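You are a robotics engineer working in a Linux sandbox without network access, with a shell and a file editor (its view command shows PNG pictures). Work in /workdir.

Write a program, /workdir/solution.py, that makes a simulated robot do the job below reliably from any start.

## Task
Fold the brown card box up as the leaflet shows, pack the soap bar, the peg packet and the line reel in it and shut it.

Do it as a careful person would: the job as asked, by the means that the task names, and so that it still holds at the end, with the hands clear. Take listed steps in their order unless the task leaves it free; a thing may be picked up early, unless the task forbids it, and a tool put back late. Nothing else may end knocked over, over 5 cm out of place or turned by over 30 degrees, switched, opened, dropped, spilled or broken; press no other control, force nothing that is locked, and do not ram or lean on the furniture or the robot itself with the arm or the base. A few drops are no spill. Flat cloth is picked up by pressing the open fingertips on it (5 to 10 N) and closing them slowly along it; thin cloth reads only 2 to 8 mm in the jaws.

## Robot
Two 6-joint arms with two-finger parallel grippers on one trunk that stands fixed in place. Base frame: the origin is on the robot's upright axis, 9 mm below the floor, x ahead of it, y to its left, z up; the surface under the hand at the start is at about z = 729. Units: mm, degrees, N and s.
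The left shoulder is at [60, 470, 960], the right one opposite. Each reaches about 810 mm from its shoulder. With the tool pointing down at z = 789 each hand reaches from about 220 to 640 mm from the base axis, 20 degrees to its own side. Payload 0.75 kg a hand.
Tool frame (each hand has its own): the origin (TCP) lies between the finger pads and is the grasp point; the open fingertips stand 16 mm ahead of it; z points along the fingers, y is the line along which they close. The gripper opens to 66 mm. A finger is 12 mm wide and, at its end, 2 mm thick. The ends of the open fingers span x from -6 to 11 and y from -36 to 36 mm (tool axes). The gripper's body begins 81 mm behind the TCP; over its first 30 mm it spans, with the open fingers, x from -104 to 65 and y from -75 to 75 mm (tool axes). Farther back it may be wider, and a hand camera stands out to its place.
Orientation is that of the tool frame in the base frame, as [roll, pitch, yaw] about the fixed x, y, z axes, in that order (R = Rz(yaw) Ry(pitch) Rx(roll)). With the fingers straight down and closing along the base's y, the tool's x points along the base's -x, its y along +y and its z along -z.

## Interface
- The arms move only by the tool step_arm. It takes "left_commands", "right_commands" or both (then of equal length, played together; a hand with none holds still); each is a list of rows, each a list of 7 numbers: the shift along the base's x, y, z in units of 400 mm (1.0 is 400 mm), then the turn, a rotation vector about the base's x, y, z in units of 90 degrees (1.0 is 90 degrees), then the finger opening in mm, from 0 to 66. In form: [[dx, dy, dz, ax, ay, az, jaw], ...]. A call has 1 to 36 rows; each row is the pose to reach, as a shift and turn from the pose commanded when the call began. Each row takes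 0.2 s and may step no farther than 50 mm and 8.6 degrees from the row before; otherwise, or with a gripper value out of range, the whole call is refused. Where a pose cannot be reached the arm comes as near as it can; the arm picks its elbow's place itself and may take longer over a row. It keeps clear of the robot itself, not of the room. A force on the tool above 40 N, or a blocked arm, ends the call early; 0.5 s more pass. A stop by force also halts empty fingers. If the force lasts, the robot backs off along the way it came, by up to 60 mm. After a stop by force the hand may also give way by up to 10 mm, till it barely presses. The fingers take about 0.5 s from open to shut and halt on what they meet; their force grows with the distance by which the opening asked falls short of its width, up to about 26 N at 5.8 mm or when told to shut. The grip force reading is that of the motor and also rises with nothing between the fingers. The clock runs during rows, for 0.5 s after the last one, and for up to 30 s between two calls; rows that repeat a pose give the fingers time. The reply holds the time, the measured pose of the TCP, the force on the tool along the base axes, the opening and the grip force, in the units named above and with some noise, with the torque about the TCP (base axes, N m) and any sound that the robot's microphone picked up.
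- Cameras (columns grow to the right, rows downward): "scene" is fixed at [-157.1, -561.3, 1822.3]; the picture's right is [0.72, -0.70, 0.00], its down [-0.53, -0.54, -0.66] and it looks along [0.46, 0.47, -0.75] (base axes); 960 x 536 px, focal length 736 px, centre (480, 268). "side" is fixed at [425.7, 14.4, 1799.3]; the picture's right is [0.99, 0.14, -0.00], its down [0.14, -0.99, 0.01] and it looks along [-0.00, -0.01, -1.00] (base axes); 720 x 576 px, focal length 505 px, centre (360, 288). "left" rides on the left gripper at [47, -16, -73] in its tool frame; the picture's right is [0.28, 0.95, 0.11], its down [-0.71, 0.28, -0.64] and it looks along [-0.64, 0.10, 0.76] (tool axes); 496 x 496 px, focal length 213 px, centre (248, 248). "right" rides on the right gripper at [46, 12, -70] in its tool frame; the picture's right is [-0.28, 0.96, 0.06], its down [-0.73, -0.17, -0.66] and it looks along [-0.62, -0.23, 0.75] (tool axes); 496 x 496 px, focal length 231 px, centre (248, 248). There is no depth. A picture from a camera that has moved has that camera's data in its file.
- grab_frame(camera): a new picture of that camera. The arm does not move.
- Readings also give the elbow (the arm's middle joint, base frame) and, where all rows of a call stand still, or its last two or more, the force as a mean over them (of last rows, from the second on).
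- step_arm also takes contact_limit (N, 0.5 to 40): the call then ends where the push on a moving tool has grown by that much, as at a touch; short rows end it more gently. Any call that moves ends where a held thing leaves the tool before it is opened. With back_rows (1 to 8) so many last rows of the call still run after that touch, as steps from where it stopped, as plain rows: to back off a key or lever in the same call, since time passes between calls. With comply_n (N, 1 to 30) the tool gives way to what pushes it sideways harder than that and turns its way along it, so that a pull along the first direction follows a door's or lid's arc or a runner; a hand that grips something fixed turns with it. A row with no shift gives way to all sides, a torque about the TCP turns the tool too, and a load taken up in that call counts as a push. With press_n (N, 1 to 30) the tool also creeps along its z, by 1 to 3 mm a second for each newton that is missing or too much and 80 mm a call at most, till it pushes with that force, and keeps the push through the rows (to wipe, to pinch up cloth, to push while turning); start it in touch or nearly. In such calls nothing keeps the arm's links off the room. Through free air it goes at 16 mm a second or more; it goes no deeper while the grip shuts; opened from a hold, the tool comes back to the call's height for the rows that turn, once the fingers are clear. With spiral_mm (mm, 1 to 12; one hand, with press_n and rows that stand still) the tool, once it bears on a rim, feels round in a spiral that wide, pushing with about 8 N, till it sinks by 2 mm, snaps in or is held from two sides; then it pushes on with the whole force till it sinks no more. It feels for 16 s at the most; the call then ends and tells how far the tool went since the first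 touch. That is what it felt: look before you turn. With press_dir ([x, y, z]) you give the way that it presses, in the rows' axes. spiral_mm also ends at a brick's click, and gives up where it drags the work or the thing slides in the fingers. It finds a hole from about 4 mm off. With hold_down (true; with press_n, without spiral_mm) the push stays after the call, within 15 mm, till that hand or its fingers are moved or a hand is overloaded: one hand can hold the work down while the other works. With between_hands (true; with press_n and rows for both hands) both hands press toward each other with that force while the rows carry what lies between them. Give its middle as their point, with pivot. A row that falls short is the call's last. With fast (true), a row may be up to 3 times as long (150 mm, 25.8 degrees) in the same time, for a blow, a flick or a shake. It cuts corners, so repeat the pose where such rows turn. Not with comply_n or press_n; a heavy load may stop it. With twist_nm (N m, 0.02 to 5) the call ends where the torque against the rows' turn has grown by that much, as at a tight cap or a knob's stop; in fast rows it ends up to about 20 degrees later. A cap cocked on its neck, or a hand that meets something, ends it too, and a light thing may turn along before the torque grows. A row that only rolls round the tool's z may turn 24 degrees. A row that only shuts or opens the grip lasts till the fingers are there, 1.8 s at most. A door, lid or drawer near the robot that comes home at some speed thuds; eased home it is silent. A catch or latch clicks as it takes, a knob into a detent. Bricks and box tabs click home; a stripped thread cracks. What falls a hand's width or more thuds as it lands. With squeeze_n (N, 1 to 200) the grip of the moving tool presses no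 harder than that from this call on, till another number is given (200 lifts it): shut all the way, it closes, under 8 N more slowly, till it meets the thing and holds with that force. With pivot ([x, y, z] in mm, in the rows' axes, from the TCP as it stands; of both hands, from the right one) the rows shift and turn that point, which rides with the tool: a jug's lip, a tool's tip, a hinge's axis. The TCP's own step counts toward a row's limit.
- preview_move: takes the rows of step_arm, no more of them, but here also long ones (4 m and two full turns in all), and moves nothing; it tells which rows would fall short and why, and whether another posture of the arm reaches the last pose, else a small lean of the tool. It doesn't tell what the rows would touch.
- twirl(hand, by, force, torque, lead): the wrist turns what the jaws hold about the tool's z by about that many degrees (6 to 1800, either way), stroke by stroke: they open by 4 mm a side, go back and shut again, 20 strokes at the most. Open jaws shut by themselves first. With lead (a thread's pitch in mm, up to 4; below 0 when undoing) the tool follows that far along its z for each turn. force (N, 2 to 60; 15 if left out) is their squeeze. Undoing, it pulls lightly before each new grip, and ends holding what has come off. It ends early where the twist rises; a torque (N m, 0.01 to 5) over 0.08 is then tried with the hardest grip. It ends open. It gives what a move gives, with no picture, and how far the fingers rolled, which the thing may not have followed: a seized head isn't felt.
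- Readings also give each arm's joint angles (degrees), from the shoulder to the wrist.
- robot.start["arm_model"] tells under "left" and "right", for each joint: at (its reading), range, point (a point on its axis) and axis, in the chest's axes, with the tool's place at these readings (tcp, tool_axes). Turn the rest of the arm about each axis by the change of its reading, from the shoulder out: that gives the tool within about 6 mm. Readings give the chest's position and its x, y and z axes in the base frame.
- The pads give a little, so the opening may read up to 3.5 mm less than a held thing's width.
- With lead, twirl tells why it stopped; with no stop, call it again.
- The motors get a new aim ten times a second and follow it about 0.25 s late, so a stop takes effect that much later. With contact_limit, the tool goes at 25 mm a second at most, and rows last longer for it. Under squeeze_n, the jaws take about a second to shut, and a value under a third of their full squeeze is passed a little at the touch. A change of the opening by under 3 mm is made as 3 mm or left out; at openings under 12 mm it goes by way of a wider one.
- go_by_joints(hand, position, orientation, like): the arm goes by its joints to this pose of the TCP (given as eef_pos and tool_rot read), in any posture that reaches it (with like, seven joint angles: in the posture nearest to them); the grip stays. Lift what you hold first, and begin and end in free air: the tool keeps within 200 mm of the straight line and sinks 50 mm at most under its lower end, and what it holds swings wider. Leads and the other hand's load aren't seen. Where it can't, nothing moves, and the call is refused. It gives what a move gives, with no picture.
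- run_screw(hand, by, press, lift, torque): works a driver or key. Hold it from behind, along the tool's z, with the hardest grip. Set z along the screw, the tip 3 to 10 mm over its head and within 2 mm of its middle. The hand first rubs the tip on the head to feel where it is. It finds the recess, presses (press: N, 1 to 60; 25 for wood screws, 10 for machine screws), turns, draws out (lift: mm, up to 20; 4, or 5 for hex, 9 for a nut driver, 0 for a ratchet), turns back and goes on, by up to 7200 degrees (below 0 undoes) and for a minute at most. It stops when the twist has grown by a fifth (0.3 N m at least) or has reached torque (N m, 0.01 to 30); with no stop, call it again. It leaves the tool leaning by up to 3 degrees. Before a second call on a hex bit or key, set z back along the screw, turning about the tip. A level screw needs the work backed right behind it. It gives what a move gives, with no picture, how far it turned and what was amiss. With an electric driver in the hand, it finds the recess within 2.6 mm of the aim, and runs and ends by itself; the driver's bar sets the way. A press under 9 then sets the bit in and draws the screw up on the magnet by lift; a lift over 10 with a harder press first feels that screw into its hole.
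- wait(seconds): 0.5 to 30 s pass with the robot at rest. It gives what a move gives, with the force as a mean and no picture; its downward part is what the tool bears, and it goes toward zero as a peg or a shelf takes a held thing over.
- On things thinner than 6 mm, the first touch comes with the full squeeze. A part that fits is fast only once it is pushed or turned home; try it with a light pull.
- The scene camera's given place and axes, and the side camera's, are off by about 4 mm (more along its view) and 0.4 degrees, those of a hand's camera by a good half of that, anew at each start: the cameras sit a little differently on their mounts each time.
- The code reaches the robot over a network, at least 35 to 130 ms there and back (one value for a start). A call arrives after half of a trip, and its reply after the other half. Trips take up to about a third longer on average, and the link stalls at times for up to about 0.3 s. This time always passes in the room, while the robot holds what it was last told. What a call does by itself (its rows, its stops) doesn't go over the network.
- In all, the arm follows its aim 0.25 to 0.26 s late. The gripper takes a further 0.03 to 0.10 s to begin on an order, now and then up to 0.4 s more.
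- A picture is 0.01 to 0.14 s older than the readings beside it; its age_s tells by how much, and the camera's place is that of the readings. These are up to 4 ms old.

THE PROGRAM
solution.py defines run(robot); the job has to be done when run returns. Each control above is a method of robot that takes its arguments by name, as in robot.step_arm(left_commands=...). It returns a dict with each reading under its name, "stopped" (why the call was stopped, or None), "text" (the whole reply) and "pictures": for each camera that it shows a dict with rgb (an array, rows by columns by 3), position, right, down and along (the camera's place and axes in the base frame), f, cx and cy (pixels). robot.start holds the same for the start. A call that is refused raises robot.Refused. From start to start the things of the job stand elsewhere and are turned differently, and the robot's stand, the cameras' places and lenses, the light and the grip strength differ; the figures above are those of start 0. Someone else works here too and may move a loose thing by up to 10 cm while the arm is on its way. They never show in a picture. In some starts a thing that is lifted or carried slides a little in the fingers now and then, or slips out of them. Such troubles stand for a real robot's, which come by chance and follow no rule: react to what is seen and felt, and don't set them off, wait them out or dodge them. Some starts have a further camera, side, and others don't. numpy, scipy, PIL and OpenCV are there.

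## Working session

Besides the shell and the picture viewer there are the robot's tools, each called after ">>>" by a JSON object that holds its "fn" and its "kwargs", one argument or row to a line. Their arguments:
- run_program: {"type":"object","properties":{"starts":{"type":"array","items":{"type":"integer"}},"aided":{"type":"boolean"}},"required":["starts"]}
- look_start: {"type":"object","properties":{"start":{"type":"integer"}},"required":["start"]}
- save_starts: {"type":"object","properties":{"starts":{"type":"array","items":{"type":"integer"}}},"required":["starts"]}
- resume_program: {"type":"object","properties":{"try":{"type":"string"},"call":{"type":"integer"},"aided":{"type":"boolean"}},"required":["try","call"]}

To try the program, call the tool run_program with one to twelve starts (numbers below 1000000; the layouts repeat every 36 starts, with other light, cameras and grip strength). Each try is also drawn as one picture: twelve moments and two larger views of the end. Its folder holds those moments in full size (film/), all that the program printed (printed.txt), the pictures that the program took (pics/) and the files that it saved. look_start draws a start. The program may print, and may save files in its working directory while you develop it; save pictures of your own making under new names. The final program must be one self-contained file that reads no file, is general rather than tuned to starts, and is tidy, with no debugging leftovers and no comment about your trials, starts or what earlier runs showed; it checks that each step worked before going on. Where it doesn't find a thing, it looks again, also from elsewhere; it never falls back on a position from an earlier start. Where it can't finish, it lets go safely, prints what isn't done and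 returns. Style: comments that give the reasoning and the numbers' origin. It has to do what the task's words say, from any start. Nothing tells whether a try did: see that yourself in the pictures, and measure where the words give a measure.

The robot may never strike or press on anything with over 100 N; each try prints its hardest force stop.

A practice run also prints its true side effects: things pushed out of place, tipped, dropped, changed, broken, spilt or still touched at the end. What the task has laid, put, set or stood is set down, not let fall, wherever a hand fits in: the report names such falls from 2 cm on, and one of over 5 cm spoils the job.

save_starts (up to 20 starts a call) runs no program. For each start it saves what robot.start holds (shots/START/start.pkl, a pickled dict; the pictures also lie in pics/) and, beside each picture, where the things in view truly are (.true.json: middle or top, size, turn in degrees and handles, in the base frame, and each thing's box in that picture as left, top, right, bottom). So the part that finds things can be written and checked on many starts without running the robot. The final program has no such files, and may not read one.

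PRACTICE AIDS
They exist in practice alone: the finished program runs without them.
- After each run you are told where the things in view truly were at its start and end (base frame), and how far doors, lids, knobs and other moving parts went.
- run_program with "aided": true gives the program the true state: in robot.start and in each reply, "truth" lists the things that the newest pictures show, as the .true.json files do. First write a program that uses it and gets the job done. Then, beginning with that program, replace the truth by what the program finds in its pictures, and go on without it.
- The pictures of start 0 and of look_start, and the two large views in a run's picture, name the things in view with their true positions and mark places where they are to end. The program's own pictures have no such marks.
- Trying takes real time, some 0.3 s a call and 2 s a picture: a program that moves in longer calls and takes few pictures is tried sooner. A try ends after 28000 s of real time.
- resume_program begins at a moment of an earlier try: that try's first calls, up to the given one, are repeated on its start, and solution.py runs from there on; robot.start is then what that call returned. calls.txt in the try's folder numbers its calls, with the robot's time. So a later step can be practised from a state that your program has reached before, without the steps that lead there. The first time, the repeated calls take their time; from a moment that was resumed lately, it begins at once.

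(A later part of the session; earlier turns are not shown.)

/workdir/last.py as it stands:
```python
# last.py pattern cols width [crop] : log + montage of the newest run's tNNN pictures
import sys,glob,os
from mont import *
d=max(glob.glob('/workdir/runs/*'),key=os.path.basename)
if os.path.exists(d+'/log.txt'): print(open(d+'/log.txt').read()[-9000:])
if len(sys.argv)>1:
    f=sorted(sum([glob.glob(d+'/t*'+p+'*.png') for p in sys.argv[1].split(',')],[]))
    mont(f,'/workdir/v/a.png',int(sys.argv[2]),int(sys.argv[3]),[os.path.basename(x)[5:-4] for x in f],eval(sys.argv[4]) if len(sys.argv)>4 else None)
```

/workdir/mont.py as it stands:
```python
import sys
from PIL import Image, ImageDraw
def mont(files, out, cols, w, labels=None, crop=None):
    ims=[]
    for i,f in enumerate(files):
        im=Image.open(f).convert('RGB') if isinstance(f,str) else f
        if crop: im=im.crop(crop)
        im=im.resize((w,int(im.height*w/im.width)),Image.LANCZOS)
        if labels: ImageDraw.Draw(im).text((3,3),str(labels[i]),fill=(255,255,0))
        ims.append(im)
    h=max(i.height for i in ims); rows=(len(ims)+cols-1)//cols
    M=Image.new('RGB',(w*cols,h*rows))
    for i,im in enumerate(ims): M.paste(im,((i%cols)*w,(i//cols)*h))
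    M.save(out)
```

```bash
cd /workdir
python3 last.py scene_over,scene_horn,scene_free 5 360 "(220,160,560,500)" >/dev/null; sed -n 75,250p src/c_model.py
```

```text
    for name, (parent, point, axis, _) in CUT.items():
        angle = angles.get(name, 0)
        out[name] = out[parent] @ about(np.array([*point, 0.0]), axis, angle) if angle else out[parent]
    return out


# ---------------------------------------------------------------- pictures

class View:
    def __init__(self, picture):
        self.rgb = np.ascontiguousarray(picture["rgb"])
        u, _, v = np.linalg.svd(np.array([picture["right"], picture["down"], picture["along"]], float).T)
        self.given = pose(picture["position"], u @ v)
        self.place = self.given.copy()
        self.f, self.centre = picture["f"], np.array([picture["cx"], picture["cy"]]) - 0.5
        r, g, b = cv2.split(np.log(self.rgb.astype(np.float32) + 12))
        self.tones = cv2.merge([(r + g + b) / 3, r - g, (r + g) / 2 - b])
        light = cv2.GaussianBlur(self.rgb[..., 0], (0, 0), 1)
        dark = (light < 0.36 * np.percentile(light, 85)).astype(np.uint8)
        self.dark = cv2.dilate(cv2.morphologyEx(dark, cv2.MORPH_OPEN, np.ones((7, 7), np.uint8)), np.ones((7, 7), np.uint8))

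    def project(self, points, place=None):
        p = apply(inverse(self.place if place is None else place), points)
        return self.centre + self.f * p[..., :2] / np.maximum(p[..., 2:], 5)

    def cast(self, pixels, z):
        """Where the pixels' rays meet the level plane at height z."""
        pixels = np.asarray(pixels, float)
        rays = np.concatenate([(pixels - self.centre) / self.f, np.ones_like(pixels[..., :1])], -1) @ self.place[:3, :3].T
        return self.place[:3, 3] + rays * (z - self.place[2, 3]) / np.minimum(rays[..., 2:], -1e-3)


def sample(image, pixels, outside=0):
    flat = pixels.reshape(len(pixels), -1, 2).astype(np.float32)
    got = cv2.remap(image, flat[..., 0], flat[..., 1], cv2.INTER_LINEAR, borderMode=cv2.BORDER_CONSTANT, borderValue=outside)
    return got.reshape(pixels.shape[:-1] + image.shape[2:])


def hidden(points, eye, panels, own=None):
    """Which points a panel hides from the eye."""
    out = np.zeros(len(points), bool)
    for k, name in enumerate(PANELS):
        back = inverse(panels[k])
        e, p = apply(back, eye), apply(back, points)
        test = np.flatnonzero((p[:, 2] * np.sign(e[2]) < -0.5) & (own != k))
        hit = p[test] + (e - p[test]) * (p[test, 2] / (p[test, 2] - e[2]))[:, None]
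        out[test] |= inside(CUT[name][3], hit)
    return out


def panel_poses(box, angles):
    f = frames(angles)
    return np.array([box @ f[name] for name in PANELS])


class Edges:
    """The box's edges that a view should show, and how well the picture backs each at each sideways offset."""

    def __init__(self, view, place, panels, reach, skip=()):
        eye = place[:3, 3]
        t = panels[EDGE_PANEL]
        mid = np.einsum("nij,nj->ni", t[:, :3, :3], EDGE_PLACE) + t[:, :3, 3]
        out, up = np.einsum("nij,nj->ni", t[:, :3, :3], EDGE_OUT), t[:, :3, 2]
        sight = unit(eye - mid)
        face = np.sign((sight * up).sum(1))
        pixel = view.project(mid, place)
        along = view.project(mid + np.cross(up, out), place) - pixel
        scale = np.linalg.norm(along, axis=1) + 1e-9
        along /= scale[:, None]
        normal = along[:, ::-1] * [1, -1]
        across = ((view.project(mid + out, place) - pixel) * normal).sum(1)
        thick = abs(((view.project(mid + up, place) - pixel) * normal).sum(1)) * CARD
        parent = panels[[PANELS.index(CUT[n][0] or n) for n in PANELS]][EDGE_PANEL][:, :3, 2]
        bent = EDGE_CREASE & ((parent * up).sum(1) < 0.94)
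        rim = ~EDGE_CREASE & ((sight * out).sum(1) > 0) & (thick > 0.35)
        lift = np.where(rim, 0, face * CARD / 2)
        self.local = EDGE_PLACE + lift[:, None] * Z
        pixel = view.project(mid + up * lift[:, None], place)
        size = view.rgb.shape[1::-1]
        keep = (apply(inverse(place), mid)[:, 2] > 25) & (pixel > 3).all(1) & (pixel < np.subtract(size, 4)).all(1)
        keep &= ~np.isin(EDGE_PANEL, [PANELS.index(n) for n in skip])
        keep &= ~EDGE_CREASE | bent | ((abs(across) > 0.3) & (face > 0))
        keep[keep] = ~hidden((mid + 2 * sight)[keep], eye, panels, EDGE_PANEL[keep])
        keep &= sample(view.dark, pixel[None], 1)[0] == 0
        self.index = np.flatnonzero(keep)
        self.view, self.reach = view, reach
        self.local, self.panel, self.pixel, self.normal = self.local[keep], EDGE_PANEL[keep], pixel[keep], normal[keep]
        self.weight = np.clip(scale[keep] * 7 / 6, 0.3, 1)
        self.offsets = np.arange(-reach, reach + 1.0)
        if not keep.any():
            self.score = np.zeros((0, len(self.offsets)))
            return
        rim, bent, crease = rim[keep], bent[keep], EDGE_CREASE[keep]
        span = np.arange(-reach - 9, reach + 10.0)
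        run = np.linspace(-1, 1, 7) * np.clip(3.5 * scale[keep], 3, 7)[:, None]
        grid = self.pixel[:, None, None] + span[:, None, None] * self.normal[:, None, None] + run[:, None, :, None] * along[keep][:, None, None]
        profile = sample(view.tones, grid).mean(2)
        blind = ndimage.maximum_filter1d(sample(view.dark, grid, 1).max(2), 5, 1) > 0
        slope = ndimage.gaussian_filter1d(profile, 1.2, 1, order=1)
        step = np.sqrt(((slope / [0.016, 0.0045, 0.008]) ** 2).sum(2))
        width = np.where(crease, 1.7 * abs(across[keep]), 0.5 * thick[keep])
        ridge = np.zeros_like(step)
        sigmas = np.array([1.0, 1.5, 2.2, 3.2])
        nearest = abs(np.log(width[:, None] / sigmas + 1e-9)).argmin(1)
        for k, sigma in enumerate(sigmas):
            line = profile[nearest == k, :, 0]
            smooth = ndimage.gaussian_filter1d(line, 0.7 * sigma, 1)
            d = int(round(2.2 * sigma))
            left, right = np.roll(smooth, d, 1) - smooth, np.roll(smooth, -d, 1) - smooth
            ridge[nearest == k] = np.maximum(0, np.minimum((left + right) / 2, 2 * np.minimum(left, right)))
        raw = np.where((crease & ~bent)[:, None], ridge / 0.022, np.where(rim[:, None], np.maximum(ridge / 0.04, np.minimum(0.6 * step, 1.5 + 0.02 * step)), step))
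        raw = ndimage.gaussian_filter1d(raw, 0.6, 1)
        score = raw ** 2 / (raw ** 2 + 3) * (raw / (ndimage.maximum_filter1d(raw, 7, 1) + 1e-6)) ** 4
        self.score = np.where(blind, 0.1, score)[:, 9:-9]

    def shift(self, place, panels):
        t = panels[self.panel]
        points = np.einsum("nij,nj->ni", t[:, :3, :3], self.local) + t[:, :3, 3]
        return ((self.view.project(points, place) - self.pixel) * self.normal).sum(1)


def align(views, scene, spread, skip=(), search=True, x=None):
    """Fit numbers x (prior: zero, give or take spread) so that the edges of scene(x) lie on those in the views.

    scene(x) gives the cameras' poses and the panels' poses.
    """
    spread = np.asarray(spread, float)
    n = len(spread)
    x = np.zeros(n) if x is None else np.asarray(x) / spread
    rng = np.random.default_rng(0)
    for reach in (36, 10, 6) if search else (10, 6):
        places, panels = scene(x * spread)
        edges = [Edges(v, p, panels, reach, skip) for v, p in zip(views, places)]
        columns = []
        for k in range(n):
            places, panels = scene((x + 0.01 * np.eye(n)[k]) * spread)
            columns.append(np.concatenate([e.shift(p, panels) for e, p in zip(edges, places)]) / 0.01)
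        jac = np.array(columns).T
        score, weight = np.concatenate([e.score for e in edges]), np.concatenate([e.weight for e in edges])
        if len(score) < 10:
            return x * spread, np.diag(spread ** 2), 0.0
        offsets, rows = edges[0].offsets, np.arange(len(score))
        d = np.zeros(n)
        if reach > 10:
            crowd = rng.normal(size=(600, n))
            crowd[0] = 0
            for blur in (6, 6, 4, 4, 2.5, 2.5, 1.5, 1.5):
                soft = ndimage.gaussian_filter1d(score, blur, 1, mode="nearest") * blur ** 0.5
                soft = (soft - soft.mean(1, keepdims=True)) * weight[:, None]
                soft[:, [0, -1]] = 0
                at = np.clip(np.rint(crowd @ jac.T).astype(int) + reach, 0, 2 * reach)
                merit = soft[rows, at].sum(1) - 0.25 * ((x + crowd) ** 2).sum(1)
                best = crowd[np.argsort(-merit)[:30]]
                shape = np.linalg.cholesky(np.linalg.inv(n * jac.T @ jac / len(jac) / blur ** 2 + 4 * np.eye(n)))
                crowd = np.r_[best, np.repeat(best, 15, 0) + rng.normal(size=(450, n)) @ shape.T]
            d = best[0]
        for sigma in {36: (3, 2.5, 2, 2), 10: (3, 2.5, 2, 2, 1.5, 1.5), 6: (1.5, 1.5, 1.2, 1.2, 1.2, 1.2)}[reach]:
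            near = score * np.exp(-0.5 * ((offsets - (jac @ d)[:, None]) / sigma) ** 2)
            total = near.sum(1)
            trust = 0.5 * weight * total ** 2 / (total ** 2 + 0.3) / sigma ** 2
            info = jac.T @ (jac * trust[:, None]) + np.eye(n)
            d = np.linalg.solve(info, jac.T @ (trust * (near @ offsets) / (total + 1e-9)) - x)
        x = x + d
    support = (weight * np.minimum(total, 1)).sum() / (weight.sum() + 5)
    return x * spread, np.linalg.inv(info) * np.outer(spread, spread), support


def nudge(t, x, centre=None):
    """Pose t shifted by x[:3] (mm) and turned by x[3:6] (degrees, base axes) about a centre."""
    centre = t[:3, 3] if centre is None else centre
    r = rot(np.radians(x[3:6]))
    return pose(centre + x[:3] - r @ centre, r) @ t
```

View /workdir/v/a.png

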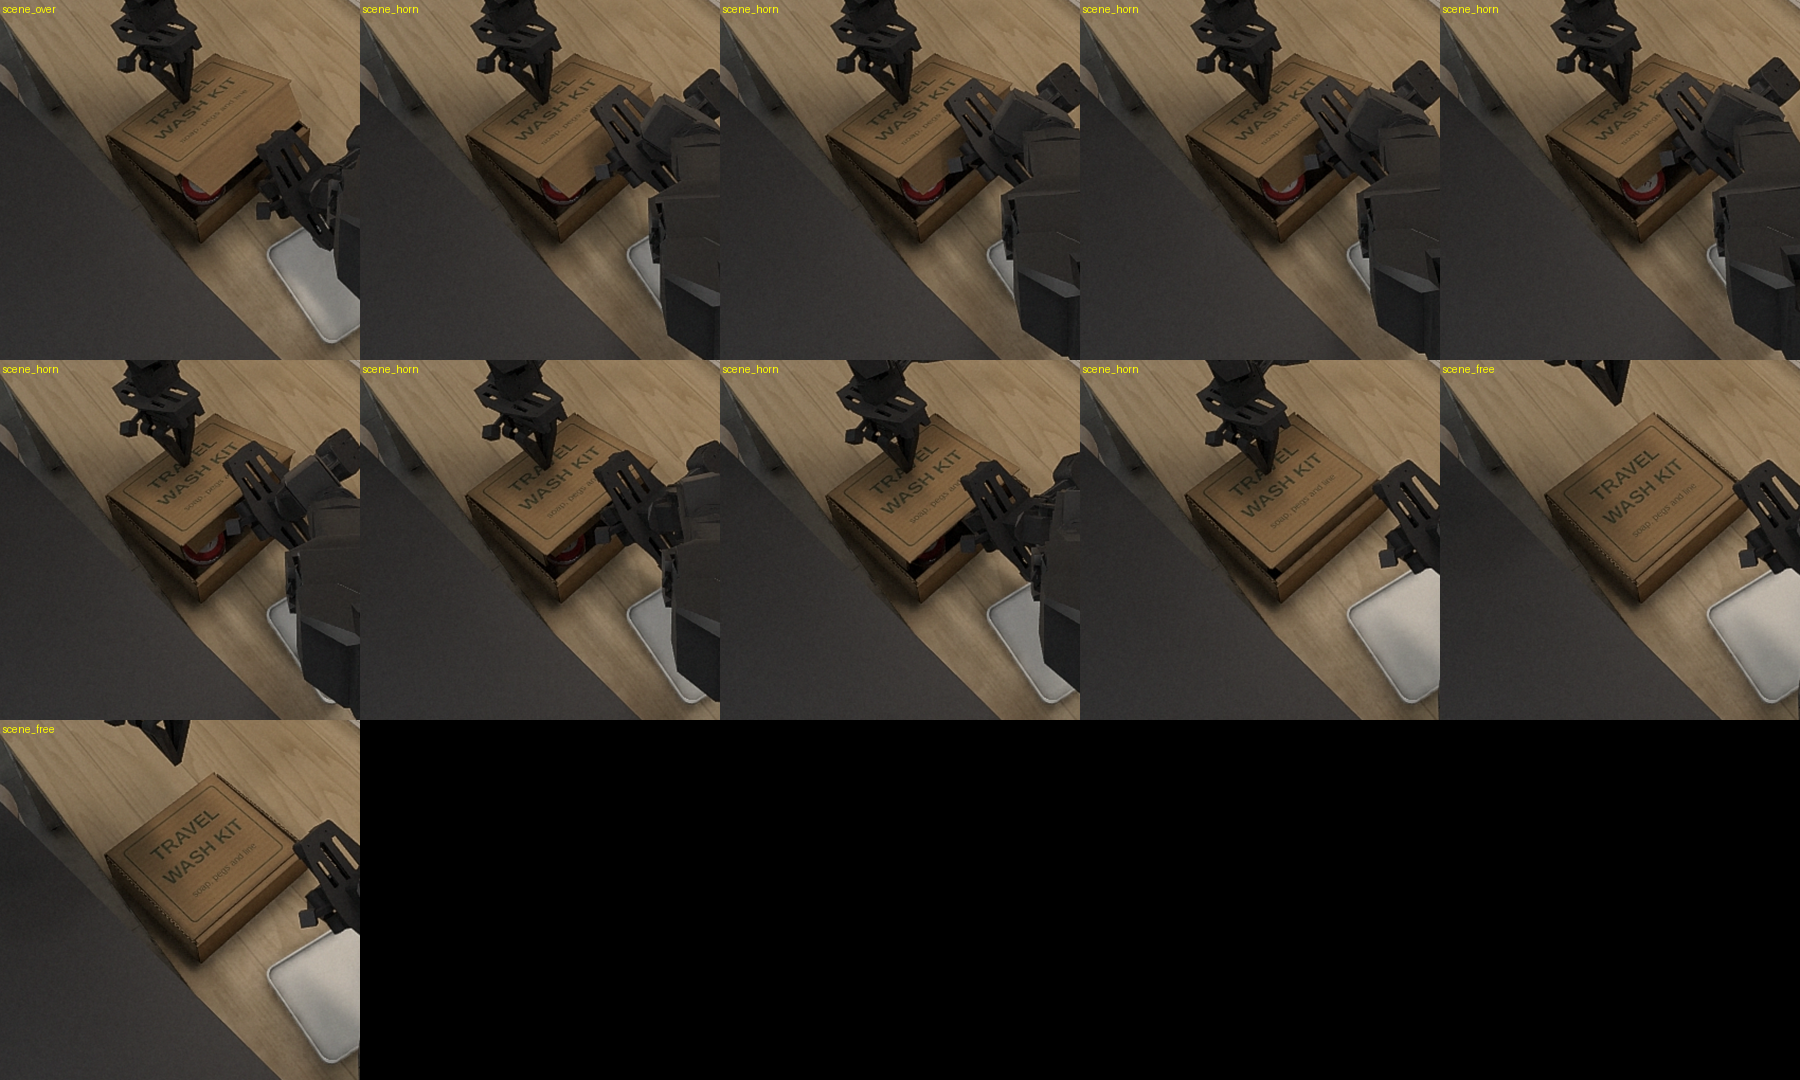

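```bash
cd /workdir; cat x/cal.py an4.py an6.py util.py; ls; ls x
```

```text
def run(robot):
    H=Hands(robot); s=robot.start
    t=s['truth'][0]; B=pose(t['centre'],turn(Z,t['yaw']))
    rng=np.random.default_rng(1); data=[]
    park={'left':pose([330,520,1000],turn(Z,10)@DOWN),'right':pose([330,-520,1000],turn(Z,-10)@DOWN)}
    H.move(left=(park['left'],0),right=(park['right'],0))
    fixed={c:robot.grab_frame(camera=c)['pictures'][c] for c in ('scene','side')}
    for h in HANDS:
        a=H.arms[h]; k=0
        while k<30:
            p=B[:3,3]+[rng.uniform(-90,90),rng.uniform(-200,100),rng.uniform(50,140)]
            az=heading(p-a.shoulder); sp=rng.uniform(-150,150)
            R=turn(Z,az)@turn(Y,rng.uniform(-40,35))@turn(X,rng.uniform(-35,35))@turn(Z,sp)@DOWN
            T=pose(p,R)
            c=apply(T,[47,0,-73]); d=R@unit([-.4,0,.9]); g=c+d*(B[2,3]-c[2])/d[2]
            if d[2]>-.55 or np.linalg.norm(g-B[:3,3]+[0,70,0])>130: continue
            if np.linalg.norm(gap(a.command,T)[1])>2.2 or (p-200*R[:,2])[0]<290 or (p-200*R[:,2])[0]>560: continue
            q,e=a.solve(T,a.q)
            if e>.1 or abs(q[5])>160 or q[4]<20 or q[2]<35 or abs(q[3])>90: continue
            if H.move(**{h:T}): log('stop',H.reply['stopped']); break
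            k+=1
            e1=gap(T,a.true())[0]
            if k%2: H.move(**{h:T})
            log(h,e1,gap(T,a.true())[0],a.lead,a.loads(a.q)[1].round(1))
            data.append((h,T,H.reply,robot.grab_frame(camera=h)))
        H.move(**{h:park[h]})
    pickle.dump((s,fixed,data),open('data.pkl','wb'))
exec(open('lib.py').read()); exec(open('dev.py').read())
from mont import *
import time,util
OUT=[];ims=[]
for i in (18,26):
    s,fixed,data=pickle.load(open(f'runs/009_start{i}/data.pkl','rb'))
    c,R=util.boxframe(util.truth(i)); P=panel_poses(pose(c,R),{})
    for k,(h,T,r,fr) in enumerate(data):
        a=Arm(s,h); a.read(r); v=View(fr['pictures'][h]); t=time.time()
        tcp=a.reading[:3,3]; w=apply(a.reading,[0,0,-100])
        x,C,sup=align([v],lambda x:([nudge(v.given,x,w)],P),[7,7,7,3,3,3])
        v.place=nudge(v.given,x,w); Tt=nudge(a.reading,x,w)
        if k%6==0: print(i,h,Tt[:3,3]-tcp,x[3:],np.sqrt(np.diag(C)),round(sup,2),round(time.time()-t,2))
        OUT.append((i,h,a.q,Tt,C,sup,w,v.place,k))
        if k%20==7: ims.append(Image.fromarray(draw(v,P)))
pickle.dump(OUT,open('cal.pkl','wb')); print(np.sort([o[5] for o in OUT])[::6].round(2).tolist())
mont(ims,'v/a.png',3,660,crop=(0,0,992,700))
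exec(open('lib.py').read()); exec(open('dev.py').read())
np.set_printoptions(precision=2)
O=pickle.load(open('cal.pkl','rb'))
for i in (18,26):
  s,fixed,data=pickle.load(open(f'runs/009_start{i}/data.pkl','rb'))
  for h in HANDS:
    a=Arm(s,h); rows=[]; qp=a.q
    for o in O:
        if o[:2]!=(i,h): continue
        q=o[2]; a.read(data[o[8]][2]); t,ax,pt=a.chain(q); w=o[6]; R=t[:3,:3]
        Jm=np.c_[np.cross(ax,w-pt)/57.3,ax].T; cam=apply(t,[47,0,-72])
        Cm=np.block([[R,np.cross(R.T,w-cam).T/57.3],[0*R,R]])
        Bm=np.block([[np.eye(3),np.cross(Z,w-[400,50,0])[:,None]/57.3],[np.zeros((3,3)),Z[:,None]]])
        y=np.r_[apply(o[3],[0,0,-100])-w,np.degrees(gap(a.reading,o[3])[1])]
        g=a.loads(q); tip=np.block([[np.eye(3),np.cross(np.eye(3),t[:3,3]-w).T/57.3],[0*R,np.eye(3)]])
        W=np.linalg.cholesky(np.linalg.inv(o[4]+np.diag([.3,.3,.3,.1,.1,.1])**2)).T
        rows.append(dict(y=y,W=W,tip=tip,off=Jm*2,cam=Cm*[2,2,2,.25,.25,.25],box=Bm*[.4,.4,.4,.1],load=Jm*g*[1,.1,.1,2,2,5],sign=Jm*np.tanh(g/[1,1,1,.05,.05,.02])*.5,dir=Jm*np.sign(q-qp)*.5)); qp=q
    for keys in (['off','cam','box'],['off','cam','box','load'],['off','cam','box','load','sign','dir']):
        A=np.array([np.concatenate([r[k] for k in keys],1) for r in rows]); W=np.array([r['W'] for r in rows]); y=np.array([r['y'] for r in rows]); wt=np.ones(len(y))
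        for it in range(8):
            M=(W@A*wt[:,None,None]).reshape(-1,A.shape[2]); b=(np.einsum('nij,nj->ni',W,y)*wt[:,None]).ravel()
            x=np.linalg.solve(M.T@M+np.eye(M.shape[1]),M.T@b); e=y-A@x; chi=(np.einsum('nij,nj->ni',W,e)**2).sum(1); wt=1/np.sqrt(1+chi/20)
        e=np.einsum('nij,nj->ni',np.array([r['tip'] for r in rows]),e)
        print(i,h,len(keys),'chi',np.median(chi).round(1),1.48*np.median(abs(e),0))
    print('   off',x[:6]*2,'cam',x[6:12]*[2,2,2,.25,.25,.25],'\n   load',x[16:22]*[1,.1,.1,2,2,5],'sign',x[22:28]*.5,'dir',x[28:]*.5)
import json,glob,pickle,numpy as np,cv2
from PIL import Image
def truth(i):
    T={}
    for f in glob.glob(f'/workdir/shots/{i}/pics/*.true.json'):
        for t in json.load(open(f))['things']: T[t['name'].replace('brown card box ','')]=t
    return T
def start(i): return pickle.load(open(f'/workdir/shots/{i}/start.pkl','rb'))
def loadpic(f):
    f=f.replace('.png','')
    p=json.load(open(f+'.json'))
    for k in ('position','right','down','along'): p[k]=np.array(p[k])
    p['rgb']=np.array(Image.open(f+'.png').convert('RGB')); return p
def proj(p,X):
    d=X-p['position']; z=d@p['along']
    return np.stack([p['cx']+p['f']*(d@p['right'])/z,p['cy']+p['f']*(d@p['down'])/z],-1)
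def boxframe(T):
    b=T['brown card box']; c=np.array(b['centre'])
    a=np.radians(b['yaw'])
    if 'left back ear' in T and 'right front ear' in T and 'left front ear' in T and 'right back ear' in T:
        v=np.array(T['left back ear']['centre'])+T['right back ear']['centre']-np.array(T['left front ear']['centre'])-T['right front ear']['centre']
        a=np.arctan2(-v[0],v[1])
    return c,np.array([[np.cos(a),-np.sin(a),0],[np.sin(a),np.cos(a),0],[0,0,1]])
def rect(p,c,R,s=2,ur=(-170,170),vr=(-230,380),z=1.5):
    v,u=np.meshgrid(np.arange(vr[1],vr[0],-1/s),np.arange(ur[1],ur[0],-1/s))
    X=np.stack([u,v,np.full_like(u,z)],-1)@R.T+c
    q=(proj(p,X)-0.5).astype(np.float32)
    return cv2.remap(p['rgb'],q[...,0],q[...,1],cv2.INTER_CUBIC)
__pycache__
an1.py
an10.py
an2.py
an3.py
an4.py
an5.py
an6.py
an7.py
an8.py
an9.py
build.sh
cal.pkl
dev.py
fake.py
kin.py
last.py
lib.py
mont.py
pics
pk.py
runs
shots
show.sh
solution.py
src
start0
state
util.py
v
x
cal.py
e1.py
e2.py
e3.py
e4.py
e5.py
e6.py
f1.py
g1.py
g2.py
g3.py
g4.py
g5.py
g6.py
h1.py
h10.py
h11.py
h12.py
h2.py
h3.py
h4.py
h5.py
h6.py
h7.py
h8.py
h9.py
id.py
old_tuck.py
pv.py
rock.py
```

```bash
cd /workdir && ls && wc -l src/*.py dev.py
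```

```text
__pycache__
an1.py
an10.py
an2.py
an3.py
an4.py
an5.py
an6.py
an7.py
an8.py
an9.py
build.sh
cal.pkl
dev.py
fake.py
kin.py
last.py
lib.py
mont.py
pics
pk.py
runs
shots
show.sh
solution.py
src
start0
state
util.py
v
x
   84 src/a_base.py
  232 src/b_arm.py
  248 src/c_model.py
   44 src/e_fold.py
  357 src/f_job.py
   94 dev.py
 1059 total
```

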